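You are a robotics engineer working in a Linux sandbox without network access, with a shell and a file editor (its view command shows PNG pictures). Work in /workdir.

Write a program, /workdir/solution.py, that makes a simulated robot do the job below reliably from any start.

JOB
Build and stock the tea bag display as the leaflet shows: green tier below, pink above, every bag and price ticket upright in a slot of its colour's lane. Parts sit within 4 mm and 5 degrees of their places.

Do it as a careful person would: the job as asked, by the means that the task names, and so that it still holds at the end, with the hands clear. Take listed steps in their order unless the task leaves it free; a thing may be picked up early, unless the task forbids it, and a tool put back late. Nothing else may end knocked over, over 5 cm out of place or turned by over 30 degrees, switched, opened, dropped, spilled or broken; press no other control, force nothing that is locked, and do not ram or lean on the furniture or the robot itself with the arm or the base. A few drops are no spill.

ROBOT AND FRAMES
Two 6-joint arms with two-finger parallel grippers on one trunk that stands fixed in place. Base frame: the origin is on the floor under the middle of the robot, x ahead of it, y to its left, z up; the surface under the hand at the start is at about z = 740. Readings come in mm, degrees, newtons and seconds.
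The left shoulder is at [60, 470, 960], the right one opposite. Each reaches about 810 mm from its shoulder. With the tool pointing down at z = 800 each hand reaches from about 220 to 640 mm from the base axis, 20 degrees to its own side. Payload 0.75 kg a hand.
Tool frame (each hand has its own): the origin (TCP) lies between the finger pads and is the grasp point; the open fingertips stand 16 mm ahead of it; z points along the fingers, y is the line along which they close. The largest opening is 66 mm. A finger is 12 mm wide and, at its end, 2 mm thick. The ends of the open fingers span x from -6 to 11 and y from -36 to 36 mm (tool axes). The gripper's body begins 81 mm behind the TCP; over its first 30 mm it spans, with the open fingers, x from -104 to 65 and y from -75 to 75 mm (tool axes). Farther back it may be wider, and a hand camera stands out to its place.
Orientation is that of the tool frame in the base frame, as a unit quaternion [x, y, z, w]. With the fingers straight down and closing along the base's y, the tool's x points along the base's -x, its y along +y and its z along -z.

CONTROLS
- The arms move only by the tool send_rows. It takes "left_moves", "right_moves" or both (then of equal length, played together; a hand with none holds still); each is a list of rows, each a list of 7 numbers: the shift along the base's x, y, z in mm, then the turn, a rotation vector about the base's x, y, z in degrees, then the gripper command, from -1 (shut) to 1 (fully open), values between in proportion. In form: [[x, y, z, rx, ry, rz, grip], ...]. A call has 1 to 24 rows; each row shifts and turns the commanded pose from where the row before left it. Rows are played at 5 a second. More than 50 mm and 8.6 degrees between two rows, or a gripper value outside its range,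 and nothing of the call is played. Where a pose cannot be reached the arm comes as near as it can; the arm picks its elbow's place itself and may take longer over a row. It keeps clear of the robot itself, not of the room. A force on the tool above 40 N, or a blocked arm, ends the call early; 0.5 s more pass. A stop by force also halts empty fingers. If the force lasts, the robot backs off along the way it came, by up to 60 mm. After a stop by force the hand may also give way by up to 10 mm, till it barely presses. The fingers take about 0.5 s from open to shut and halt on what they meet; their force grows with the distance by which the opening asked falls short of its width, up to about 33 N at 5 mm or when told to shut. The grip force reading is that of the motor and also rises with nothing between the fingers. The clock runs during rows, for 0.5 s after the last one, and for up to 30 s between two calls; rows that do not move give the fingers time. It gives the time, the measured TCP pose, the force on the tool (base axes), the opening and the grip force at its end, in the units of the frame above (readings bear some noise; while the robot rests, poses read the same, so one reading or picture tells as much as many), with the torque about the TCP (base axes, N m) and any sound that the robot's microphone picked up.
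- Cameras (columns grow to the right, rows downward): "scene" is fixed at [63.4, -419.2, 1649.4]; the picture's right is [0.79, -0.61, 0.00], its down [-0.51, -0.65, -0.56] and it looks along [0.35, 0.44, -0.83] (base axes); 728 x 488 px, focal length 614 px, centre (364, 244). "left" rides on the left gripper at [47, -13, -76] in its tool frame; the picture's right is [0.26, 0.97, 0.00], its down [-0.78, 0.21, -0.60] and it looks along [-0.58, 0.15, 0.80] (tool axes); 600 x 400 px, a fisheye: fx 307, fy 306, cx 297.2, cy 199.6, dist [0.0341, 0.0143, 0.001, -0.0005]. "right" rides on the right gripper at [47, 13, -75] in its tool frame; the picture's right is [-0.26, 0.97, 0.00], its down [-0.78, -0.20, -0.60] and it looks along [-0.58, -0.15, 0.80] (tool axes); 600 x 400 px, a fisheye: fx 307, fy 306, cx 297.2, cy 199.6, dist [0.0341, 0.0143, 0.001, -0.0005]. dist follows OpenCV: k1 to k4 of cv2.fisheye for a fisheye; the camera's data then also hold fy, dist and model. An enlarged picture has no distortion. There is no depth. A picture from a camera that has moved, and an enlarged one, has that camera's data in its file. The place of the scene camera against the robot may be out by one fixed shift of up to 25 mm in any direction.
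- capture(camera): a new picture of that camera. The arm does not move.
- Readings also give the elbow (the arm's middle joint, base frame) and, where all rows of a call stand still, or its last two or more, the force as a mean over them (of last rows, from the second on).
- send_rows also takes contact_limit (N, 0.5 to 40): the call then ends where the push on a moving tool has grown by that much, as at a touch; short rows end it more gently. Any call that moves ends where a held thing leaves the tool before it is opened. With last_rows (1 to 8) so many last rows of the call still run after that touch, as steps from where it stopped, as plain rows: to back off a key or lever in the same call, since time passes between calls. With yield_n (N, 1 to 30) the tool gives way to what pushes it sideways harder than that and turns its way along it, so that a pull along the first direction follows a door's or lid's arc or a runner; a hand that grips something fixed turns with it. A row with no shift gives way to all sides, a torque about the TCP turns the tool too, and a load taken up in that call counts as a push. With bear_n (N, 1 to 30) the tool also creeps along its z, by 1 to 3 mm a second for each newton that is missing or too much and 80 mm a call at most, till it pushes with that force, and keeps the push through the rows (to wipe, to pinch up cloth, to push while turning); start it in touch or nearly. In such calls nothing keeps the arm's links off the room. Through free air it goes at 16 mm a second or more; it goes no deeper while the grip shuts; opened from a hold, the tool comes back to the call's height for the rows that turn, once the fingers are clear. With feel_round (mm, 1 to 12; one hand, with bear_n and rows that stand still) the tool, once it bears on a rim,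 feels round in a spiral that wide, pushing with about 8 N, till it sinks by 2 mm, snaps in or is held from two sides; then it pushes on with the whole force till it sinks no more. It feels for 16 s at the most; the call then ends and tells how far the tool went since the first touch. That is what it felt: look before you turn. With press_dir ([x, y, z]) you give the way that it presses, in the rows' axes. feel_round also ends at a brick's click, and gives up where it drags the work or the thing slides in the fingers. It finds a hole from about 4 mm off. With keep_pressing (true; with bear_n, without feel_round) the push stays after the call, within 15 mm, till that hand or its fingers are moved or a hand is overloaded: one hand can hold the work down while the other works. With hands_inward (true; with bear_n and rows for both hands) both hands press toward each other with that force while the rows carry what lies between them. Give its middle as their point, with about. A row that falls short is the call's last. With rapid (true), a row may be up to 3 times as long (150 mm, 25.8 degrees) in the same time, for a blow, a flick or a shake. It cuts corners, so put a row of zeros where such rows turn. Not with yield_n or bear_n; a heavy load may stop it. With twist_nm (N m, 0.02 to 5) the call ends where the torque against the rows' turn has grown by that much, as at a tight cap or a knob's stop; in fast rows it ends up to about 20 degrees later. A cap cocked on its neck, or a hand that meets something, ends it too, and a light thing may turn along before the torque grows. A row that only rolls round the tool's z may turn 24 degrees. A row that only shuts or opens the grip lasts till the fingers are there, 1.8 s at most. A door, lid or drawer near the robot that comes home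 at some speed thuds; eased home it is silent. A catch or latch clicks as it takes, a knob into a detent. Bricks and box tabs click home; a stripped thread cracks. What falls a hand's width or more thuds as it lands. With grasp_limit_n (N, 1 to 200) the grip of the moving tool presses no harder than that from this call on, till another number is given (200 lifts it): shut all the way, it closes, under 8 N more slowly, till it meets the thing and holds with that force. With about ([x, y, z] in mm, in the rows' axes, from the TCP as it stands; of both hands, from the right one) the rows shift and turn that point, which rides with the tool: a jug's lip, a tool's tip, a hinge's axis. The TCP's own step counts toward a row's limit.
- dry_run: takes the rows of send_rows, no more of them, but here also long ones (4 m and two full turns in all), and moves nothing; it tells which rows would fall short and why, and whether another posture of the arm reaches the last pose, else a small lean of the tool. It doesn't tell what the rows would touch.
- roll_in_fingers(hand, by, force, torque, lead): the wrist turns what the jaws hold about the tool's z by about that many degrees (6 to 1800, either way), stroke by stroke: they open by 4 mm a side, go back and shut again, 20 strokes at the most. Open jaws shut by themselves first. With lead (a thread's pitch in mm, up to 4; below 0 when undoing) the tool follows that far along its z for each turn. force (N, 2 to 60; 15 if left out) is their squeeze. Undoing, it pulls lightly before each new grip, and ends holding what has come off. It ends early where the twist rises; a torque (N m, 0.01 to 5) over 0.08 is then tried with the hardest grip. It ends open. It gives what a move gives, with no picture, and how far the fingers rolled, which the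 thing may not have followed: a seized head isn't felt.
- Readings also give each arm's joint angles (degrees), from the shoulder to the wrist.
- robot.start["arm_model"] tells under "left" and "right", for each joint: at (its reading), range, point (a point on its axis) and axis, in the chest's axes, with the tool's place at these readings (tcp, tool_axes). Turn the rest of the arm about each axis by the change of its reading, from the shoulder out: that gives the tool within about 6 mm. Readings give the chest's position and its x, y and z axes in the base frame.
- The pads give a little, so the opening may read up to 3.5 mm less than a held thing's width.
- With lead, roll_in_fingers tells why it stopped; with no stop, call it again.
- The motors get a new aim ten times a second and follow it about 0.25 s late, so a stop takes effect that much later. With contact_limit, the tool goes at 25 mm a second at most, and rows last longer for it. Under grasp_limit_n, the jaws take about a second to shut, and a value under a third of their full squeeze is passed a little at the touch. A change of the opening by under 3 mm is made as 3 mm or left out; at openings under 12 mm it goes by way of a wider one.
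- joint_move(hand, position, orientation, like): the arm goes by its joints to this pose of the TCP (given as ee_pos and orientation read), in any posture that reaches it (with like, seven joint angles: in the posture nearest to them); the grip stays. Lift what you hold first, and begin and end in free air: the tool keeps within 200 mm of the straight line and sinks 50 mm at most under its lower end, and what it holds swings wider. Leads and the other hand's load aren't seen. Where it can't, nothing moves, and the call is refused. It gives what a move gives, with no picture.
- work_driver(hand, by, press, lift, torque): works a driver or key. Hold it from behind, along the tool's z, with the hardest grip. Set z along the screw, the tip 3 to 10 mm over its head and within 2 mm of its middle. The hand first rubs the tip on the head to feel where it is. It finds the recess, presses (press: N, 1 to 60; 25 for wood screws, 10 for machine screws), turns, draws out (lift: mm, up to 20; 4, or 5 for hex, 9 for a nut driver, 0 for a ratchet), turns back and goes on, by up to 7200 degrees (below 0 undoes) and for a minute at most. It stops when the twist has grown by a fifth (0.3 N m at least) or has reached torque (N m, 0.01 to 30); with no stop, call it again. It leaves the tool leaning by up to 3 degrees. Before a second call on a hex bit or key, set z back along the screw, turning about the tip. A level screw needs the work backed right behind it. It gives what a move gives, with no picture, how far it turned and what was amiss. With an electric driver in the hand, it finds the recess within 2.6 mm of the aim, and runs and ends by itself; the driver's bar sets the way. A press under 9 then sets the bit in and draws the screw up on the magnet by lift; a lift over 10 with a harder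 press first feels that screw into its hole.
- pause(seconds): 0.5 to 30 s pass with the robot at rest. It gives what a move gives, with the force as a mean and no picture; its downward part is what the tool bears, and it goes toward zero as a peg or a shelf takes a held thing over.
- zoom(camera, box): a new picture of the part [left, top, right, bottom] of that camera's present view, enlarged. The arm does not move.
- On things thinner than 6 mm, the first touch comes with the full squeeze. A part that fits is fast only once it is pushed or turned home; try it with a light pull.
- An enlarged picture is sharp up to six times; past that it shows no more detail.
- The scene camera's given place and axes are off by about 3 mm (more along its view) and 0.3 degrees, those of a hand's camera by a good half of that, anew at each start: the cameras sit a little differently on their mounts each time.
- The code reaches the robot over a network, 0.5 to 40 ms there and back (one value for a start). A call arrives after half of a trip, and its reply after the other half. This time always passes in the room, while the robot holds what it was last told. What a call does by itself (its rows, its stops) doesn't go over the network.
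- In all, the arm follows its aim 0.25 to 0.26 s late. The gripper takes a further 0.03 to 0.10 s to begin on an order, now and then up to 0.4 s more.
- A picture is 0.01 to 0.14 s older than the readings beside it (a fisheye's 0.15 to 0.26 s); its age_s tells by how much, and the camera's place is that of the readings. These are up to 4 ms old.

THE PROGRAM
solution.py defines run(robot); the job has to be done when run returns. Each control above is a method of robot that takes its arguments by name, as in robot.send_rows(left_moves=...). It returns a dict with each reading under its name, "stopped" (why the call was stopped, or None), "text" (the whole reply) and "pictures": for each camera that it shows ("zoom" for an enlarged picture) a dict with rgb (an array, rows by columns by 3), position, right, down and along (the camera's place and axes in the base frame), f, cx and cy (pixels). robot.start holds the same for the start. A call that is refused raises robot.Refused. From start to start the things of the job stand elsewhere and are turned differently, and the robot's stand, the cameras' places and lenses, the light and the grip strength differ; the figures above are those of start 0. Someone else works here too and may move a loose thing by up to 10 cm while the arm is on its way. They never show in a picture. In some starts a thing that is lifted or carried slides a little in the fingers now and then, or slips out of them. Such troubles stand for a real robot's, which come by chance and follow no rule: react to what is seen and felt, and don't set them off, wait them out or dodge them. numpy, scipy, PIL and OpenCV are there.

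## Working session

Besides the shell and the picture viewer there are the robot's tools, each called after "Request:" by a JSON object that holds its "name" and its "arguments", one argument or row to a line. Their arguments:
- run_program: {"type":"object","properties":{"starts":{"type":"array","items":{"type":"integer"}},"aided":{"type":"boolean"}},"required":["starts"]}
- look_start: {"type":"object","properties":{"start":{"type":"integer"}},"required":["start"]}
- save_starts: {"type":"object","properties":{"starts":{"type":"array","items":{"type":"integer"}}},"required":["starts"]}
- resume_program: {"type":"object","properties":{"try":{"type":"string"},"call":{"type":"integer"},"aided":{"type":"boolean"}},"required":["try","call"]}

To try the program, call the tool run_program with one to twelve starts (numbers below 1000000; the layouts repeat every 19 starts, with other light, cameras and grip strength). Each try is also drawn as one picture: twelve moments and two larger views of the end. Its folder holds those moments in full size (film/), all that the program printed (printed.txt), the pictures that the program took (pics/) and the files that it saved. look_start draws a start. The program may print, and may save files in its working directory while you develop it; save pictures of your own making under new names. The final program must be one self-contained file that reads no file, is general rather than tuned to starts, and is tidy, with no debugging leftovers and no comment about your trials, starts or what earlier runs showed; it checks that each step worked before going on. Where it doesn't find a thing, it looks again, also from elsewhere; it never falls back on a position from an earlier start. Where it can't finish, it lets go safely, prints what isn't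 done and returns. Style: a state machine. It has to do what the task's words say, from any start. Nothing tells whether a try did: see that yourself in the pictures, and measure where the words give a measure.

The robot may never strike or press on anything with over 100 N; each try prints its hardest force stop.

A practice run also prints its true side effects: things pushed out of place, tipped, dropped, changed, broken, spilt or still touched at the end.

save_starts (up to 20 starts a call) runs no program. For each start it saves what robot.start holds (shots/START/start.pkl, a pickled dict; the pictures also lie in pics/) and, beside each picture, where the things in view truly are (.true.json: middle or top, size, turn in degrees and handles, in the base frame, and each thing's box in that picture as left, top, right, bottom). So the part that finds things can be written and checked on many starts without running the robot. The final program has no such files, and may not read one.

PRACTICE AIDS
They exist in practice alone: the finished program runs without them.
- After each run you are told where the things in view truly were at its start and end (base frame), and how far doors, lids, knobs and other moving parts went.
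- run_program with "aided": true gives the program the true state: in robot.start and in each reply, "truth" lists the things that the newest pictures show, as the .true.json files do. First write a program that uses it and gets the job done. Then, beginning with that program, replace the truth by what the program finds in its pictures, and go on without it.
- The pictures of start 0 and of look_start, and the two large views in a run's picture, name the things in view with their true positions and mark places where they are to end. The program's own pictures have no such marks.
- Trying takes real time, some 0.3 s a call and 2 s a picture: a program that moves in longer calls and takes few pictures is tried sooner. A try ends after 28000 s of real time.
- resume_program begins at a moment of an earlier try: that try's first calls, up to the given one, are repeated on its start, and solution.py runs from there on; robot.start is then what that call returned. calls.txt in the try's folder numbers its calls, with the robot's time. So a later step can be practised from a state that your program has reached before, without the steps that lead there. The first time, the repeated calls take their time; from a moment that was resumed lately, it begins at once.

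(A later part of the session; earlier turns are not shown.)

```bash
cd /workdir; cat src/a_base.py src/b_vision.py
```

```text
"""Builds and stocks the two-tier tea bag display with a two-armed robot."""
import collections
import functools
import itertools
from dataclasses import dataclass

import cv2
import numpy as np
from scipy.optimize import linear_sum_assignment
from scipy.spatial.transform import Rotation

UP = np.array([0.0, 0.0, 1.0])
HANDS = ("left", "right")


# ---------------------------------------------------------------- poses

def turn(axis, degrees):
    return Rotation.from_euler(axis, degrees, degrees=True).as_matrix()


def from_rotvec(degrees):
    return Rotation.from_rotvec(degrees, degrees=True).as_matrix()


def rotvec(rot):
    return Rotation.from_matrix(rot).as_rotvec(degrees=True)


def pose(place=(0, 0, 0), rot=None):
    out = np.eye(4)
    out[:3, 3] = place
    if rot is not None:
        out[:3, :3] = rot
    return out


def flat_pose(x, y, z, yaw):
    return pose((x, y, z), turn("z", yaw))


def inverse(a):
    return pose(-a[:3, :3].T @ a[:3, 3], a[:3, :3].T)


def apply(a, points):
    return np.asarray(points, float) @ a[:3, :3].T + a[:3, 3]


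def shifted(a, by):
    return pose(a[:3, 3] + np.asarray(by, float), a[:3, :3])


def gap(a, b):
    """Shift (mm) and turn (degrees) that lead from pose a to pose b, in base axes."""
    return np.r_[b[:3, 3] - a[:3, 3], rotvec(b[:3, :3] @ a[:3, :3].T)]


def moved(a, step):
    return pose(a[:3, 3] + step[:3], from_rotvec(step[3:]) @ a[:3, :3])


def yaw_of(a):
    return float(np.degrees(np.arctan2(a[1, 0] - a[0, 1], a[0, 0] + a[1, 1])))


def lean_of(a):
    return float(np.degrees(np.arccos(np.clip(a[2, 2], -1, 1))))


def norm(v):
    return float(np.linalg.norm(v))


def unit(v):
    return np.asarray(v, float) / norm(v)


# ---------------------------------------------------------------- pictures

# Each material covers a short stretch of the (r, g) chromaticity plane.
HUES = {
    "pink": ((0.385, 0.285), (0.505, 0.210)),
    "green": ((0.336, 0.385), (0.335, 0.460)),
    "red": ((0.540, 0.235), (0.700, 0.160)),
    "yellow": ((0.425, 0.405), (0.550, 0.390)),
    "blue": ((0.250, 0.315), (0.150, 0.300)),
    "brown": ((0.415, 0.324), (0.480, 0.316)),
    "white": ((0.325, 0.328), (0.360, 0.338)),
}
MATERIALS = list(HUES) + ["black", "hidden"]
BLACK, HIDDEN = MATERIALS.index("black"), MATERIALS.index("hidden")
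WHITE, BROWN = MATERIALS.index("white"), MATERIALS.index("brown")


def hue_table():
    grid = np.stack(np.meshgrid(*[np.arange(256) / 320] * 2, indexing="ij"), -1)
    far = []
    for a, b in HUES.values():
        a, along = np.array(a), np.subtract(b, a)
        t = np.clip((grid - a) @ along / (along @ along), 0, 1)
        far.append((((grid - a - t[..., None] * along) * (1, 1.5)) ** 2).sum(-1))
    far = np.stack(far, -1)
    weight = np.exp(-(far - far.min(-1, keepdims=True)) / (2 * 0.022 ** 2))
    return (weight / weight.sum(-1, keepdims=True)).astype(np.float32)


HUE_TABLE = hue_table()


def white_balance(rgb):
    """Channel gains that make the room's grey surfaces neutral."""
    x = cv2.blur(rgb.astype(np.float32), (5, 5))[::3, ::3].reshape(-1, 3)
    x = x[(x.min(1) > 40) & (x.max(1) < 240)]
    cast, centre = np.log(x[:, [0, 2]] / x[:, [1]]), np.zeros(2)
    for reach in (0.25, 0.15, 0.1, 0.06, 0.06):
        near = cast[np.linalg.norm(cast - centre, axis=1) < reach]
        if len(near):
            centre = np.median(near, 0)
    return np.exp([-centre[0], 0, -centre[1]]).astype(np.float32)


def camera_pose(picture):
    axes = np.column_stack([picture[k] for k in ("right", "down", "along")])
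    return pose(picture["position"], Rotation.from_matrix(axes).as_matrix())


class View:
    """One picture, taken by a camera that rides on the body `mount` at `local`."""

    def __init__(self, picture, gains, mount, local):
        self.mount, self.local = mount, local
        self.focal = np.array([picture["f"], picture.get("fy", picture["f"])])
        self.centre = np.array([picture["cx"], picture["cy"]]) - 0.5
        self.dist = picture["dist"] if picture.get("model") == "fisheye" else None
        self.image = cv2.GaussianBlur(picture["rgb"].astype(np.float32) * gains, (0, 0), 0.7)
        self.size = np.array(self.image.shape[1::-1])
        total = self.image.sum(2) + 1e-3
        index = np.clip(self.image[..., :2] / total[..., None] * 320 + 0.5, 0, 255).astype(int)
        share = HUE_TABLE[index[..., 0], index[..., 1]]
        browns = total[share[..., BROWN] > 0.6]
        self.light = float(np.median(browns)) if len(browns) > 500 else float(np.mean(total)) * 0.7
        bright = np.clip((total / self.light - 0.85) / 0.35, 0, 1)
        lit = np.clip((total / self.light - 0.15) / 0.15, 0, 1)
        share *= lit[..., None]
        black = share[..., WHITE] * (1 - bright) + 1 - lit
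        share[..., WHITE] *= bright
        self.share = np.dstack([share, black])

    def pose(self):
        return self.mount.world() @ self.local

    def pixels(self, points):
        """Pixels of points given in the camera's frame."""
        if self.dist is None:
            flat = points[..., :2] / np.maximum(points[..., 2:], 1e-3)
        else:
            side = np.linalg.norm(points[..., :2], axis=-1, keepdims=True) + 1e-9
            angle = np.arctan2(side, points[..., 2:])
            flat = points[..., :2] / side * self._bend(angle)
        return flat * self.focal + self.centre

    def _bend(self, angle):
        return angle * np.polyval([*self.dist[::-1], 1], angle ** 2)

    def project(self, points):
        return self.pixels(apply(inverse(self.pose()), points))

    def rays(self, pixels):
        """Unit directions, in base axes, through pixels."""
        flat = (np.asarray(pixels, float) - self.centre) / self.focal
        side = np.linalg.norm(flat, axis=-1, keepdims=True) + 1e-9
        angle = np.arctan(side)
        if self.dist is not None:
            for _ in range(6):
                angle = angle * side / self._bend(angle)
        return np.concatenate([flat / side * np.sin(angle), np.cos(angle)], -1) @ self.pose()[:3, :3].T

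    def on_level(self, pixels, height):
        rays, eye = self.rays(pixels), self.pose()[:3, 3]
        return eye + rays * ((height - eye[2]) / np.minimum(rays[..., 2:], -1e-3))

    def holds(self, pixels, margin=2):
        return ((pixels > margin) & (pixels < self.size - 1 - margin)).all(-1)

    def may_show(self, body):
        to_body = apply(body.world(), body.shape.middle) - self.pose()[:3, 3]
        middle, corner = self.rays([self.size / 2, (0, 0)])
        half_view = np.arccos(middle @ corner) + np.arcsin(min(body.shape.radius / norm(to_body), 1))
        return np.arccos(middle @ unit(to_body)) < half_view

    def share_at(self, pixels, material):
        """How much each pixel looks like its material (nothing outside the picture)."""
        at = np.clip(np.rint(pixels), 0, self.size - 1).astype(int)
        return self.share[at[..., 1], at[..., 0], material] * self.holds(pixels, 0)


# ---------------------------------------------------------------- solids

class Shape:
    """A rigid shape of boxes and of cylinders along its z, each of one material.

    A primitive whose `sharp` is False hides what is behind it but offers no edges.
    """

    def __init__(self, spacing=2.0):
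        self.spacing = spacing
        self.boxes, self.cylinders, self._rims = [], [], []

    def box(self, xs, ys, zs, material, sharp=True):
        low, high = np.sort(np.array([xs, ys, zs], float), axis=1).T
        material = MATERIALS.index(material)
        self.boxes.append((*low, *high, material))
        for axis in range(3 if sharp else 0):
            a, b = np.eye(3)[[(axis + 1) % 3, (axis + 2) % 3]]
            along = np.eye(3)[axis]
            for first in (a, -a):
                for second in (b, -b):
                    edge = (low + high) / 2 + (first + second) * (high - low) / 2
                    points = edge + self._marks(high[axis] - low[axis])[:, None] * along
                    self._rim(points, first, second, material)
        return self

    def cylinder(self, x, y, radius, zs, material, sharp=True):
        material = MATERIALS.index(material)
        self.cylinders.append((x, y, radius, *zs, material, sharp))
        if sharp:
            angle = np.linspace(0, 2 * np.pi, int(2 * np.pi * radius / self.spacing), endpoint=False)
            out = np.column_stack([np.cos(angle), np.sin(angle), 0 * angle])
            for z, face in zip(zs, (-UP, UP)):
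                self._rim(out * radius + (x, y, z), out, face, material)
        return self

    def _marks(self, length):
        count = int(round((length - 2) / self.spacing))
        return (np.arange(count) - (count - 1) / 2) * self.spacing

    def _rim(self, points, first, second, material):
        faces = [np.broadcast_to(f, points.shape) for f in (first, second)]
        self._rims.append(np.column_stack([points, *faces, np.full(len(points), material)]))

    def done(self):
        self.boxes = np.array(self.boxes).reshape(-1, 7)
        self.cylinders = np.array(self.cylinders, float).reshape(-1, 7)
        self.rims = np.concatenate(self._rims + [np.zeros((0, 10))])
        c = self.cylinders
        self.lows = np.vstack([self.boxes[:, :3], np.column_stack([c[:, :2] - c[:, 2:3], c[:, 3]])])
        self.highs = np.vstack([self.boxes[:, 3:6], np.column_stack([c[:, :2] + c[:, 2:3], c[:, 4]])])
        self.low, self.high = self.lows.min(0), self.highs.max(0)
        self.middle, self.radius = (self.low + self.high) / 2, norm(self.high - self.low) / 2
        self.materials = np.r_[self.boxes[:, 6], c[:, 5]].astype(int)
        return self

    def outline(self, eye):
        """Points, tangents, outward directions and materials of the outlines seen from eye."""
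        points, first, second = self.rims[:, :3], self.rims[:, 3:6], self.rims[:, 6:9]
        keep = ((points - eye) * first).sum(1) * ((points - eye) * second).sum(1) < 0
        found = [np.column_stack([points, np.cross(first, second), first + second, self.rims[:, 9]])[keep]]
        for x, y, radius, z0, z1, material, sharp in self.cylinders:
            away = np.hypot(eye[0] - x, eye[1] - y)
            heights = self._marks(z1 - z0) + (z0 + z1) / 2
            for sign in (1, -1) if sharp and away > radius else ():
                angle = np.arctan2(eye[1] - y, eye[0] - x) + sign * np.arccos(radius / away)
                out = np.array([np.cos(angle), np.sin(angle), 0])
                line = np.tile([*(out * radius + (x, y, 0)), *UP, *out, material], (len(heights), 1))
                line[:, 2] = heights
                found.append(line)
        return np.concatenate(found)

    def cast(self, eye, rays):
        """Distance to, and material of, the first hit of each ray (in the shape's frame)."""
        safe = np.where(np.abs(rays) < 1e-9, 1e-9, rays)[:, None]
        a, b = (self.lows - eye) / safe, (self.highs - eye) / safe
        enter, leave = np.minimum(a, b).max(2), np.maximum(a, b).min(2)
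        if len(self.cylinders):
            n = len(self.boxes)
            off = eye[:2] - self.cylinders[:, :2]
            flat = (rays[:, :2] ** 2).sum(1)[:, None] + 1e-12
            half = rays[:, :2] @ off.T
            root = half ** 2 - flat * ((off ** 2).sum(1) - self.cylinders[:, 2] ** 2)
            width = np.sqrt(np.maximum(root, 0))
            enter[:, n:] = np.maximum(enter[:, n:], (-half - width) / flat)
            leave[:, n:] = np.where(root > 0, np.minimum(leave[:, n:], (-half + width) / flat), -1)
        enter = np.where((enter < leave) & (enter > 0), enter, np.inf)
        return enter.min(1), self.materials[enter.argmin(1)]


class Body:
    """Something with an uncertain pose: a part, a hand or a camera. It may ride on a parent."""

    unknowns = 6

    def __init__(self, name, shape, place, parent=None):
        self.name, self.shape, self.pose, self.parent = name, shape, place, parent
        self.columns, self.found = None, True

    def world(self):
        return self.pose if self.parent is None else self.parent.world() @ self.pose

    def place(self):
        return self.world()[:3, 3]

    def follows(self, other):
        return self is other or (self.parent is not None and self.parent.follows(other))

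    def state(self):
        return self.pose

    def set_state(self, state, step):
        self.pose = state @ pose(step[:3], from_rotvec(step[3:]))

    def own_twists(self):
        """The motion (speed of the base's origin, spin) that each unknown causes."""
        world = self.world()
        axes = np.radians(world[:3, :3].T)
        return np.block([[world[:3, :3].T, np.zeros((3, 3))], [np.cross(world[:3, 3], axes), axes]]).T

    def twists(self, width):
        out = np.zeros((6, width)) if self.parent is None else self.parent.twists(width)
        out[:, self.columns] = self.own_twists()
        return out


def cast(bodies, eye, rays):
    """Distance, material and index of the body that each ray meets first."""
    depth = np.full(len(rays), np.inf)
    material, owner = np.full(len(rays), BROWN), np.full(len(rays), -1)
    for index, body in enumerate(bodies):
        world = body.world()
        to_middle = apply(world, body.shape.middle) - eye
        near = np.flatnonzero(to_middle @ to_middle - (rays @ to_middle) ** 2 < body.shape.radius ** 2)
        if len(near):
            hit, met = body.shape.cast(apply(inverse(world), eye), rays[near] @ world[:3, :3])
            first = hit < depth[near]
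            depth[near[first]], material[near[first]], owner[near[first]] = hit[first], met[first], index
    return depth, material, owner


# ---------------------------------------------------------------- fitting shapes to pictures

class Edges:
    """The colour edges that one body should show in one view, and where they were found."""

    def __init__(self, view, body, bodies, spacing=4.0):
        self.view, self.body = view, body
        world, eye = body.world(), view.pose()[:3, 3]
        line = body.shape.outline(apply(inverse(world), eye))
        points = apply(world, line[:, :3])
        at = view.project(points)
        along = view.project(points + line[:, 3:6] @ world[:3, :3].T * 0.5) - at
        out = view.project(points + line[:, 6:9] @ world[:3, :3].T * 0.5) - at
        length = np.linalg.norm(along, axis=1) + 1e-9
        normal = along[:, ::-1] * (1, -1) / length[:, None]
        normal *= np.sign((normal * out).sum(1))[:, None]
        cover = np.cumsum(np.minimum(length * 2 * body.shape.spacing, spacing)) // spacing
        keep = np.flatnonzero(view.holds(at, 5) & (np.diff(cover, prepend=-1) > 0))
        sides = np.concatenate([at[keep] + normal[keep] * offset for offset in (-1.5, 2.5, 0.2)])
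        depth, met, _ = (x.reshape(3, -1) for x in cast(bodies, eye, view.rays(sides)))
        material, far = line[keep, 9].astype(int), np.linalg.norm(points[keep] - eye, axis=1)
        seen = (met[0] == material) & (met[1] != material) & (met[1] < BLACK) & (depth[2] > far - 4)
        keep = keep[seen]
        self.points, self.normal, self.material = line[keep, :3], normal[keep], material[seen]
        self.scale = view.focal[0] / float(np.median(far[seen])) if len(keep) else 1.0
        self.found = np.zeros((len(keep), 2))
        self.weight = np.zeros(len(keep))

    def predicted(self):
        return self.view.project(apply(self.body.world(), self.points))

    def contrast(self, at):
        """How clearly the material ends at the pixels `at`, going outward."""
        return (self.view.share_at(at - self.normal * 2, self.material)
                - self.view.share_at(at + self.normal * 2, self.material))

    def search(self, millimetres):
        self.reach = reach = int(np.clip(millimetres * self.scale, 3, 40))
        steps = np.arange(-reach, reach + 1)
        at = self.predicted() + steps[:, None, None] * self.normal
        score = self.contrast(at) * (1 - 0.5 * (steps[:, None] / reach) ** 2)
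        best = score.argmax(0)
        rough = at[best, np.arange(len(best))]
        fine = np.arange(-3.5, 3.6, 0.5)
        grid = (rough + fine[:, None, None] * self.normal).astype(np.float32)
        colours = cv2.remap(self.view.image, grid[..., 0], grid[..., 1], cv2.INTER_LINEAR,
                            borderMode=cv2.BORDER_REPLICATE)
        slope = np.maximum((np.diff(colours, axis=0) * (colours[-2] - colours[1])).sum(2), 0)
        slope = np.maximum(slope - 0.4 * slope.max(0), 0) + 1e-9
        self.found = rough + ((slope * (fine[1:, None] - 0.25)).sum(0) / slope.sum(0))[:, None] * self.normal
        clear = self.view.share_at(rough + self.normal * 3.5, BLACK) < 0.6
        self.weight = (self.contrast(rough) > 0.4) * clear * 1.0

    def misses(self):
        return ((self.predicted() - self.found) * self.normal).sum(1)

    def normal_equations(self, tightness):
        """Information about, and pull on, the body's motion against the camera."""
        points = apply(self.body.world(), self.points)
        at = self.view.project(points + np.vstack([np.zeros(3), np.eye(3) * 0.01])[:, None])
        misses = ((at[0] - self.found) * self.normal).sum(1)
        slope = ((at[1:] - at[0]) * self.normal).sum(2).T / 0.01
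        slope = np.hstack([slope, np.cross(points, slope)])
        weight = self.weight / (1 + (misses / (self.reach * tightness)) ** 2) ** 2 / (1.2 + (0.5 * self.scale) ** 2)
        return slope.T @ (slope * weight[:, None]), slope.T @ (weight * misses)

    def tally(self):
        """How many points agree with the picture, of those that nothing dark hides."""
        good = (np.abs(self.misses()) < max(1.5, 0.6 * self.scale)) & (self.weight > 0)
        at = self.predicted()
        dark = np.maximum(*(self.view.share_at(at + self.normal * side, BLACK) for side in (-2, 3.5))) > 0.6
        return np.array([good.sum(), (good | ~dark).sum()])


class Belief:
    """The poses of all bodies and their joint covariance (mm, degrees): an iterated Kalman filter."""

    def __init__(self):
        self.bodies, self.cov = [], np.zeros((0, 0))

    def add(self, body, spread):
        body.columns = np.arange(body.unknowns) + len(self.cov)
        self.cov = np.pad(self.cov, (0, body.unknowns))
        self.bodies.append(body)
        self.loosen(body, spread)
        return body

    def loosen(self, body, spread, pivot=None):
        """Adds doubt along and about the body's own axes; the turns are about the pivot."""
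        root = np.diag(np.asarray(spread, float))
        if pivot is not None:
            root[:3, 3:] = np.cross(pivot, np.radians(root[3:, 3:])).T
        self.cov[np.ix_(body.columns, body.columns)] += root @ root.T

    def fade(self, body, keep):
        self.cov[body.columns] *= keep
        self.cov[:, body.columns] *= keep

    def put(self, body, place, parent, spread, pivot=None):
        body.pose, body.parent = place, parent
        self.fade(body, 0.0)
        self.loosen(body, spread, pivot)

    def doubt(self, body, against, point):
        """Spread (mm, base axes) of a point that rides on one body, as seen from another."""
        twists = body.twists(len(self.cov)) - against.twists(len(self.cov))
        slope = twists[:3] + np.cross(twists[3:].T, point).T
        return np.sqrt(np.diag(slope @ self.cov @ slope.T))

    def solids(self):
        return [b for b in self.bodies if b.shape is not None and b.found]

    def snapshot(self):
        return [(b.state(), b.parent) for b in self.bodies], self.cov.copy()

    def restore(self, snapshot):
        states, cov = snapshot
        self.cov = cov.copy()
        for body, (state, parent) in zip(self.bodies, states):
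            body.parent = parent
            body.set_state(state, np.zeros(body.unknowns))

    def fit(self, views, targets, reaches=(4, 2, 1), first_guess=None):
        """Lays the targets onto their edges in the views; returns each target's tally."""
        origins, width = [b.state() for b in self.bodies], len(self.cov)
        state = np.zeros(width) if first_guess is None else first_guess
        for reach in reaches:
            self._set(origins, state)
            self.edges = [Edges(view, body, self.solids()) for view in views for body in targets
                          if view.may_show(body)]
            self.edges = [e for e in self.edges if len(e.points)]
            for edges in self.edges:
                edges.search(reach)
            for tightness in (0.6, 0.4, 0.3):
                information, pull = np.zeros((width, width)), np.zeros(width)
                for edges in self.edges:
                    twists = edges.body.twists(width) - edges.view.mount.twists(width)
                    square, slope = edges.normal_equations(tightness)
                    information += twists.T @ square @ twists
                    pull += twists.T @ slope
                used = np.flatnonzero(information.any(0))
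                information = information[np.ix_(used, used)]
                gain = self.cov[:, used] @ np.linalg.inv(np.eye(len(used)) + information @ self.cov[np.ix_(used, used)])
                state = gain @ (information @ state[used] - pull[used])
                self._set(origins, state)
        self.cov = self.cov - gain @ information @ self.cov[used]
        self.cov = (self.cov + self.cov.T) / 2
        return {b: sum((e.tally() for e in self.edges if e.body is b), np.zeros(2, int)) for b in targets}

    def _set(self, origins, state):
        for body, origin in zip(self.bodies, origins):
            body.set_state(origin, state[body.columns])

    def swing(self, view, targets, degrees):
        """A first guess for `fit`: the turn of the view's mount that lays the most edges in place."""
        edges = [e for e in (Edges(view, body, self.solids(), 9.0) for body in targets) if len(e.points)]
        camera, step = view.pose(), np.degrees(3 / view.focal[0])
        swings = np.arange(-int(degrees / step), int(degrees / step) + 1) * step
        pans = np.stack(np.meshgrid(swings, swings), -1).reshape(-1, 2)
        best, best_turn = 0.0, np.eye(3)
        for roll in np.arange(-int(degrees / 1.5), int(degrees / 1.5) + 1) * 1.5:
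            turns = from_rotvec(np.column_stack([pans, np.full(len(pans), roll)]))
            score = np.zeros(len(pans))
            for e in edges:
                score += e.contrast(view.pixels(apply(inverse(camera) @ e.body.world(), e.points) @ turns)).sum(1)
            if score.max() > best:
                best, best_turn = score.max(), turns[score.argmax()]
        change = view.local @ pose(rot=best_turn) @ inverse(view.local)
        guess = np.zeros(len(self.cov))
        guess[view.mount.columns] = np.r_[change[:3, 3], rotvec(change[:3, :3])]
        return guess


def candidates(views, marks, area, yaws, count=4, step=4.0):
    """Poses on the table where the views show the marks' materials, the best first.

    A mark is (x, y, z, materials, weight); area is (x from, x to, y from, y to).
    """
    border = int(max(np.hypot(m[0], m[1]) for m in marks) / step) + 2
    xs, ys = (np.arange(area[i] - border * step, area[i + 1] + border * step, step) for i in (0, 2))
    grid = np.stack(np.meshgrid(xs, ys, [TABLE_Z], indexing="ij"), -1)[:, :, 0]
    maps = {}
    for z, materials in {m[2:4] for m in marks}:
        shown, open_to_view = 0, 1e-3
        for view in views:
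            at = view.project(grid + UP * z)
            shown = shown + sum(view.share_at(at, MATERIALS.index(m)) for m in materials)
            open_to_view = open_to_view + view.holds(at, 0) - view.share_at(at, BLACK)
        maps[z, materials] = shown / np.maximum(open_to_view, 0.7)
    rows, columns = len(xs) - 2 * border, len(ys) - 2 * border
    scores = np.zeros((len(yaws), rows, columns), np.float32)
    for score, yaw in zip(scores, yaws):
        rot = turn("z", yaw)[:2, :2]
        for x, y, z, materials, weight in marks:
            i, j = np.rint(rot @ (x, y) / step).astype(int) + border
            score += weight * maps[z, materials][i:i + rows, j:j + columns]
    scores /= sum(max(m[4], 0) for m in marks)
    found = []
    for _ in range(count):
        k, i, j = np.unravel_index(scores.argmax(), scores.shape)
        found.append((float(scores[k, i, j]), flat_pose(xs[i + border], ys[j + border], TABLE_Z, yaws[k])))
        scores[:, max(i - 4, 0):i + 5, max(j - 4, 0):j + 5] = -1
    return found
```

```bash
cd /workdir; cat src/c_parts.py src/d_arm.py
```

```text
# ---------------------------------------------------------------- the things (x to the back, y to the left)

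TABLE_Z = 740.0
LANES = {"red": 83.0, "yellow": 0.0, "blue": -83.0}
TAGS = tuple(LANES)
SOCKETS = [(x, y) for y in (145.0, -145.0) for x in (50.0, -50.0)]
STOREY = 139.0
ON_TABLE = np.array([1, 1, 0, 0, 0, 0.4])


@dataclass(frozen=True)
class Kind:
    """How one kind of part is handled. Its faces are pinched, along its own x."""

    name: str
    grip_height: float
    thickness: float
    opening: float
    squeeze: float
    rise: float
    aim: float
    press: float
    play: tuple
    room: float = 2.5
    offsets: tuple = (0,)
    spins: tuple = (0,)


BAG = Kind("tea bag", grip_height=100, thickness=8, opening=28, squeeze=14, rise=32, aim=1.4, press=-2,
           play=(1.2, 1.0, 0.5, 0.4, 0.8, 1.5))
POST = Kind("post", grip_height=125, thickness=20, opening=38, squeeze=20, rise=38, aim=1.1, press=3,
            play=(0.3, 0.3, 0.5, 0.7, 0.7, 0), spins=tuple(range(0, 360, 20)))
TICKET = Kind("price ticket", grip_height=46, thickness=2.3, opening=9.5, squeeze=15, rise=26, aim=0.7, press=1,
              play=(0.3, 0.5, 0.5, 0.3, 4, 1.2), room=-4)
TIER = Kind("tier", grip_height=44, thickness=30, opening=43, squeeze=200, rise=32, aim=1.2, press=4,
            play=(1, 1, 0.7, 0.3, 0.3, 0.4), offsets=(0, 11, -11, 72, -72, 83, -83))


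class Thing(Body):
    """A part, or a holder of parts. Its hull is what the hands and their loads keep clear of."""

    def __init__(self, name, shape, hull, marks=(), kind=None, colour=None):
        super().__init__(name, shape, np.eye(4))
        self.hull, self.marks, self.kind, self.colour = hull, list(marks), kind, colour
        self.seats, self.seat, self.checked, self.found, self.redone = [], None, False, False, 0

    def __str__(self):
        return self.name if self.colour is None else f"{self.colour} {self.name}"

    def family(self):
        return [self] + [t for seat in self.seats if seat.part for t in seat.part.family()]

    def sit_on(self, seat):
        if self.seat is not None:
            self.seat.part = None
        self.seat, self.checked = seat, False
        if seat is not None:
            seat.part = self

    def add_seat(self, kind, place, depth, colour=None):
        self.seats.append(Seat(self, kind, pose(place), depth, colour))


@dataclass(eq=False)
class Seat:
    """A place for one part: on a holder, or on the table."""

    holder: Thing
    kind: Kind
    place: np.ndarray
    depth: float
    colour: str = None
    part: Thing = None

    def world(self):
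        return self.place if self.holder is None else self.holder.world() @ self.place

    def suits(self, part):
        return part.kind is self.kind and part.colour == self.colour

    def errors(self):
        """How far (mm, degrees) the part's middle is from where it should be."""
        off, middle = inverse(self.world()) @ self.part.world(), self.part.hull.middle
        return norm(apply(off, middle) - middle), lean_of(off) if self.kind is POST else norm(rotvec(off[:3, :3]))

    def holds_well(self):
        shift, angle = self.errors()
        return shift < 12 if self.holder is None else shift < 3.3 and angle < 4

    def filled(self):
        return self.part is not None and self.suits(self.part) and self.part.checked


def block(half_x, half_y, top):
    return Shape().box((-half_x, half_x), (-half_y, half_y), (0, top), "hidden", False).done()


def make_tier(colour):
    shape = Shape()
    for x, y in SOCKETS:
        shape.cylinder(x, y, 15.55, (17.9 if colour == "green" else 0, 40), colour)
        if colour == "green":
            shape.cylinder(x, y, 14.5, (0, 17.9), "black", False)
    for side in (1, -1):
        shape.box((side * 52, side * 63.95), (-131.9, 131.9), (15.3, 28.5), colour)
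        shape.box((-40, 40), (side * 130, side * 149.9), (14.8, 28.9), colour)
    shape.box((-53, 53), (-131, 131), (18, 22), colour, False)
    for lane, y in LANES.items():
        shape.box((-9.4, 9.4), (y - 29.9, y + 29.9), (22.2, 41.9), lane)
        for side in (1, -1):
            shape.box((side * 12, side * 38), (y - 40, y + 40), (22, 42), colour, False)
        if colour == "pink":
            shape.box((-64.1, -53), (y - 29.3, y + 29.3), (28.5, 39.8), colour)
        else:
            shape.box((-64.4, -63), (y - 31, y + 31), (15, 28.8), "hidden", False)
    marks = [(0, y + along, 42, (lane,), 2) for lane, y in LANES.items() for along in (-18, 0, 18)]
    marks += [(x, y, 30, (colour,), 1) for x in (-57, -25, 25, 57) for y in (-140, -83, 0, 83, 140)]
    tier = Thing("tier", shape.done(), block(65.5, 160.5, 43), marks, TIER, colour)
    for x in (25, -25):
        for lane, y in LANES.items():
            tier.add_seat(BAG, (x, y, 22.5), 19.5, lane)
    if colour == "green":
        for x, y in SOCKETS:
            tier.add_seat(POST, (x, y, 22), 18)
        tier.add_seat(TIER, (0, 0, STOREY), 18, "pink")
    else:
        for lane, y in LANES.items():
            tier.add_seat(TICKET, (-58.5, y, 29), 11, lane)
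    return tier


def part_shape(kind, colour):
    if kind is BAG:
        shape = Shape().box((-3.9, 3.9), (-20.7, 20.7), (78.3, 103.5), colour)
        shape.box((-1, 1), (-35, 35), (0, 100), "white", False)
        return shape.box((-6, 6), (-30, 30), (0, 65), "white", False).done()
    if kind is POST:
        return Shape().cylinder(0, 0, 10.05, (3, 132), colour).done()
    return Shape().box((-1.15, 1.15), (-24.6, 24.6), (0, 44), colour).done()


def make_part(kind):
    if kind is BAG:
        hull = Shape().box((-8, 8), (-36, 36), (0, 70), "hidden").box((-1.5, 1.5), (-36, 36), (70, 102), "hidden")
        hull.box((-4, 4), (-21, 21), (78, 106), "hidden").done()
    elif kind is POST:
        hull = Shape().cylinder(0, 0, 10, (0, 135), "hidden").done()
    else:
        hull = block(1.5, 25, 44)
    return Thing(kind.name, part_shape(kind, "white"), hull, kind=kind)


def part_marks(kind, x, y, z):
    """What a part that stands at (x, y, z) on a holder looks like, whatever its colour."""
    if kind is BAG:
        return [(x, y + side, z + 100, TAGS, 1) for side in (-12, 12)]
    if kind is POST:
        return [(x, y, z + height, ("white",), 1) for height in (45, 90, 130)]
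    return [(x, y + side, z + height, TAGS, 0.5) for side in (-18, 0, 18) for height in (24, 40)]


def make_caddy():
    shape = Shape().box((-135.7, 135.7), (-46.3, 46.3), (0, 1), "white")
    places = (np.arange(6) - 2.5) * 46
    for x in places:
        shape.box((x - 13, x + 13), (-40.3, 40.3), (1, 23.6), "white")
    marks = [(x, y, 12, ("white",), 0.25) for x in places for y in (-36, 36)]
    caddy = Thing("caddy", shape.done(), block(136, 46, 26), marks)
    for x in places:
        caddy.add_seat(BAG, (x, 0, 6), 20)
    return caddy


def make_post_stand():
    shape = Shape().box((-45, 45), (-45, 45), (0, 8), "brown", False)
    places = [(x, y) for x in (-24, 24) for y in (-24, 24)]
    for x, y in places:
        shape.cylinder(x, y, 16, (0, 32), "brown", False)
    marks = [(x, y, 10, ("brown",), 0.4) for x in (-42, 0, 42) for y in (-42, 0, 42)]
    marks += [(x, y, 138, ("white",), -0.5) for x, y in ((-55, 0), (55, 0), (0, 55), (0, -55), (0, 0))]
    stand = Thing("post stand", shape.done(), block(45, 45, 32), marks)
    for x, y in places:
        stand.add_seat(POST, (x, y, 8), 24)
    return stand


def make_ticket_stand():
    shape = Shape().box((-58, 58), (-34, 34), (0, 6), "brown", False)
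    places = (-44, 0, 44)
    for x in places:
        shape.box((x - 5, x + 5), (-29, 29), (0, 18), "brown", False)
    marks = [(x, y, 30, ("brown",), 0.5) for x in places for y in (-38, 38)]
    stand = Thing("ticket stand", shape.done(), block(58, 34, 19), marks)
    for x in places:
        stand.add_seat(TICKET, (x, 0, 6), 12)
    return stand


def make_leaflet():
    """The room taken by the leaflet, which leans back from its foot."""
    hull = Shape()
    for low in range(0, 320, 40):
        hull.box((low * 0.2, 140), (-225, 225), (low, low + 40), "hidden", False)
    return Thing("leaflet", None, hull.done())


# ---------------------------------------------------------------- the arms

class Trouble(Exception):
    """Something did not go as planned."""


def spin(axis, degrees):
    c, s = np.cos(np.radians(degrees)), np.sin(np.radians(degrees))
    if axis == "y":
        return np.array([[c, 0, s], [0, 1, 0], [-s, 0, c]])
    return np.array([[c, -s, 0], [s, c, 0], [0, 0, 1]])


class Linkage:
    """An arm's kinematics. Joints: swing, shoulder, elbow, forearm, wrist, roll.

    `errors` are those of the six joints' zeros, the shoulder's place and the three lengths.
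    """

    USED = [0, 1, 3, 4, 5, 6]

    def __init__(self, start, side):
        model = start["arm_model"][side]
        points, at = np.array(model["point"])[self.USED], np.array(model["at"])[self.USED]
        self.limits = np.array(model["range"])[self.USED]
        self.sign = float(np.sign(model["axis"][0][2]))
        self.shoulder = points[1] + start["chest position"]
        upper = points[2] - points[1]
        self.lengths = np.array([norm(upper), norm(points[4] - points[2]), norm(model["tcp"] - points[4])])
        outward = upper @ spin("z", self.sign * at[0])[:, 0]
        self.kink = np.degrees(np.arctan2(outward, upper[2])) - at[1]
        self.errors = np.zeros(12)

    def chain(self, joints):
        """Shoulder, elbow, wrist and TCP; the tool's pose; the joints' axes."""
        q, lengths = joints + self.errors[:6], self.lengths + self.errors[9:]
        base = spin("z", self.sign * q[0])
        fore = base @ spin("y", q[1] + q[2]) @ spin("z", self.sign * q[3])
        tool = fore @ spin("y", q[4]) @ spin("z", self.sign * q[5])
        links = np.array([base @ spin("y", q[1] + self.kink)[:, 2], fore[:, 2], tool[:, 2]]) * lengths[:, None]
        points = np.cumsum(np.vstack([self.shoulder + self.errors[6:9], links]), 0)
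        axes = np.array([self.sign * UP, base[:, 1], base[:, 1], self.sign * fore[:, 2], fore[:, 1],
                         self.sign * tool[:, 2]])
        return points, pose(points[3], tool), axes

    def forward(self, joints):
        return self.chain(joints)[1]

    def solve(self, tool):
        """Joint angles with the elbow up and the wrist bent downward, or None if out of reach."""
        upper, fore, last = self.lengths + self.errors[9:]
        wrist = tool[:3, 3] - tool[:3, 2] * last - self.shoulder - self.errors[6:9]
        bend = (wrist @ wrist - upper ** 2 - fore ** 2) / (2 * upper * fore)
        if abs(bend) >= 1:
            return None
        bend = np.arccos(bend)
        swing = np.degrees(np.arctan2(wrist[1], wrist[0]))
        lean = np.degrees(np.arccos(wrist[2] / norm(wrist)) - np.arctan2(fore * np.sin(bend), upper + fore * np.cos(bend)))
        rest = (spin("z", swing) @ spin("y", lean + np.degrees(bend))).T @ tool[:3, :3]
        forearm, roll = np.degrees([np.arctan2(rest[1, 2], rest[0, 2]), np.arctan2(rest[2, 1], -rest[2, 0])])
        return np.array([self.sign * swing, lean - self.kink, np.degrees(bend) + self.kink, self.sign * forearm,
                         np.degrees(np.arccos(np.clip(rest[2, 2], -1, 1))), self.sign * roll]) - self.errors[:6]

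    def slack(self, joints):
        """Degrees to the nearest joint limit or singular posture."""
        if joints is None:
            return -np.inf
        return min((joints - self.limits[:, 0]).min(), (self.limits[:, 1] - joints).min(),
                   (joints[2] - self.kink - 14) / 2, (joints[4] - 15) / 3, (100 - abs(joints[3])) / 3)


class Arm(Body):
    """One arm with its hand and camera. The errors of its linkage are learnt from every picture."""

    unknowns = 12
    ERROR_SPREAD = [1.5, 0.6, 0.6, 3.5, 2.0, 3.5, 4, 2, 1.5, 2, 2, 1]
    HAND_SPREAD = np.array([0.4, 0.4, 0.5, 0.13, 0.13, 0.13])
    PLAY = np.array([0.3, 0.78, 0.5, 0.16, 0.16, 0.32])
    LEARNING = np.array([0.6, 0.7, 0.35, 0.3, 0.2, 0.4])

    def __init__(self, robot, side, belief):
        self.robot, self.side, self.belief = robot, side, belief
        self.nominal, self.link = Linkage(robot.start, side), Linkage(robot.start, side)
        self.outward = -self.link.sign
        reading = self.reading(robot.start)
        self.joints, self.opening = self.nominal.solve(reading), robot.start[f"{side}_opening"]
        super().__init__(f"{side} arm", None, reading)
        picture = robot.start["pictures"][side]
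        self.gains, self.mount = white_balance(picture["rgb"]), inverse(reading) @ camera_pose(picture)
        belief.add(self, self.ERROR_SPREAD)
        self.hand = belief.add(Body(f"{side} hand", None, np.eye(4), self), self.HAND_SPREAD)
        self.camera = belief.add(Body(f"{side} camera", None, self.mount, self.hand), [1.3] * 3 + [0.17] * 3)
        self.command, self.grip, self.stopped = reading, 1.0, None
        self.sides, self.extra_lag = np.ones(6), np.zeros((2, 6))
        self.load = None

    def state(self):
        return self.link.errors

    def set_state(self, state, step):
        self.link.errors = state + step
        self.pose = self.link.forward(self.joints)

    def own_twists(self):
        points, _, axes = self.link.chain(self.joints)
        axes, links = np.radians(axes), np.diff(points, axis=0)
        shifts = np.vstack([np.eye(3), links / np.linalg.norm(links, axis=1)[:, None]])
        return np.block([[np.cross(points[[0, 0, 1, 2, 2, 2]], axes), axes], [shifts, np.zeros((6, 3))]]).T

    def reading(self, reply):
        return pose(reply[f"{self.side}_ee_pos"], Rotation.from_quat(reply[f"{self.side}_orientation"]).as_matrix())

    def tool(self):
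        return self.hand.world()

    def joints_for(self, tool):
        return self.link.solve(tool @ inverse(self.hand.pose))

    def view(self):
        picture = self.robot.capture(camera=self.side)["pictures"][self.side]
        self._stand_at(pose(self.nominal.forward(self.joints)[:3, 3], (camera_pose(picture) @ inverse(self.mount))[:3, :3]))
        return View(picture, self.gains, self.camera, np.eye(4))

    def _stand_at(self, reading):
        before, joints = self.pose, self.nominal.solve(reading)
        self.joints = self.joints if joints is None else joints
        self.pose = self.link.forward(self.joints)
        step = gap(before, self.pose)
        keep = np.exp(-(norm(step[:3]) + 3 * norm(step[3:])) / 120)
        self.hand.pose = pose(self.hand.pose[:3, 3] * keep, from_rotvec(rotvec(self.hand.pose[:3, :3]) * keep))
        self.belief.fade(self.hand, keep)
        self.belief.loosen(self.hand, self.HAND_SPREAD * np.sqrt(1 - keep ** 2))

    def _take(self, reply):
        self._stand_at(self.reading(reply))
        self.opening, self.stopped = reply[f"{self.side}_opening"], reply["stopped"]
        if self.stopped:
            self.command = self.nominal.forward(self.joints + self._lag(self.joints, self.sides * 0))

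    def _lag(self, joints, sides):
        """How far a joint's command has to lead it, against friction and weight."""
        points, tool, axes = self.nominal.chain(joints)
        levers = np.linalg.norm(points[1:3, :2] - points[0, :2], axis=1)
        hanging = axes @ np.cross(UP, tool[:3, 2])
        sag = np.array([0, levers[1] / 390, (levers[1] - levers[0]) / 480, 0.5 * hanging[3], 0.3 * hanging[4], 0])
        return self.PLAY * sides - sag + np.where(sides > 0, *self.extra_lag) * np.abs(sides)

    def _send(self, rows, **options):
        self._take(self.robot.send_rows(**{f"{self.side}_moves": [list(map(float, r)) for r in rows]}, **options))

    def jump(self, joints):
        """A move by the joints through free air."""
        self.sides = np.sign(joints - self.joints)
        self.command = self.nominal.forward(joints + self._lag(joints, self.sides))
        self.sync()

    def sync(self):
        """Rows are relative, so the robot's command drifts; this sets it outright."""
        place, rot = self.command[:3, 3], Rotation.from_matrix(self.command[:3, :3])
        like = np.insert(self.nominal.solve(self.command), 2, 0.0)
        self._take(self.robot.joint_move(hand=self.side, position=place.tolist(), orientation=rot.as_quat().tolist(),
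                                         like=like.tolist()))

    def line(self, start, goal):
        """Joint angles along the straight line between two tool poses, or None if out of reach."""
        step = gap(start, goal)
        count = int(max(norm(step[:3]) / 12, norm(step[3:]) / 4)) + 2
        path = [self.joints_for(moved(start, step * t)) for t in np.linspace(0, 1, count)]
        if min(self.link.slack(q) for q in path[1:]) < 0.6 or path[0] is None:
            return None
        return np.array(path) if np.abs(np.diff(path, axis=0)).max() < 30 else None

    def _timed(self, path, pace):
        """Joint angles for the rows of one stretch: slow at both ends, at most `pace` mm a row."""
        tools = [self.nominal.forward(q) for q in path]
        steps = np.array([gap(a, b) for a, b in zip(tools, tools[1:])])
        lengths = np.max([np.linalg.norm(steps[:, :3], axis=1), 6 * np.linalg.norm(steps[:, 3:], axis=1),
                          3 * np.abs(np.diff(path, axis=0)).max(1)], axis=0)
        along = np.r_[0, np.cumsum(lengths + 1e-9)]
        for count in itertools.count(1):
            rank = np.arange(count)
            sizes = np.minimum(np.minimum(1.5 * 2.5 ** rank, 0.25 * 2.2 ** rank[::-1]), pace)
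            if sizes.sum() >= along[-1] and count > 3:
                marks = np.cumsum(sizes) / sizes.sum() * along[-1]
                return np.column_stack([np.interp(marks, along, column) for column in path.T])

    def follow(self, stretches, pace=36, free=True):
        """Moves along joint paths, leading each joint by its lag."""
        targets = np.vstack([self.joints] + [self._timed(path, pace) for path in stretches])
        commands, held, moving = [], self.nominal.solve(self.command), np.ptp(targets, axis=0) > 0.06
        for before, target in zip(targets, targets[1:]):
            sides = np.where(moving & (target != before), np.sign(target - before), self.sides)
            if not commands and (sides != self.sides).any():
                commands.append(np.where(moving, before + self._lag(before, sides), held))
            self.sides = sides
            commands.append(np.where(moving, target + self._lag(target, sides), held))
        rows = []
        for joints in commands:
            command = self.nominal.forward(np.clip(joints, *self.link.limits.T))
            step = gap(self.command, command)
            count = int(max(norm(step[:3]) / 49, norm(step[3:]) / 8.5)) + 1
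            rows += [[*step / count, self.grip]] * count
            self.command = command
        for part in np.array_split(rows, (len(rows) + 23) // 24):
            self._send(part)
            if self.stopped:
                raise Trouble(f"the {self.name} was stopped: {self.stopped}")
        if free:
            lead = np.clip(targets[-1] - self.joints, -0.5, 0.5) * moving * self.LEARNING
            self.extra_lag[(self.sides < 0) * 1, np.arange(6)] += lead
            self.extra_lag = np.clip(self.extra_lag, -0.8, 0.8)

    def move(self, goal, pace=12, free=True):
        """Takes the tool straight to a pose."""
        path = self.line(self.tool(), goal)
        if path is None:
            raise Trouble(f"the {self.name} cannot reach")
        self.follow([path], pace, free)

    def miss(self, goal, point):
        """How far a point (tool axes) is from where the goal pose would put it."""
        return apply(self.tool(), point) - apply(goal, point)

    def settle(self, goal, point=(0, 0, 0), within=1.0, tries=6):
        """Moves to a pose through free air and corrects until the point is in place."""
        for tried in range(tries):
            allowed = within * (1 + 0.12 * tried)
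            if norm(self.miss(goal, point) * (1, 1, 0.3)) < allowed and norm(gap(self.tool(), goal)[3:]) < allowed:
                return
            self.move(goal)

    def set_opening(self, opening):
        grip = opening / 33 - 1
        if abs(grip - self.grip) > 0.01:
            self.grip = grip
            self._send([[0] * 6 + [grip]])

    def shut(self, squeeze):
        self.grip = -1.0
        self._send([[0] * 6 + [-1]] * 3, grasp_limit_n=squeeze)
```

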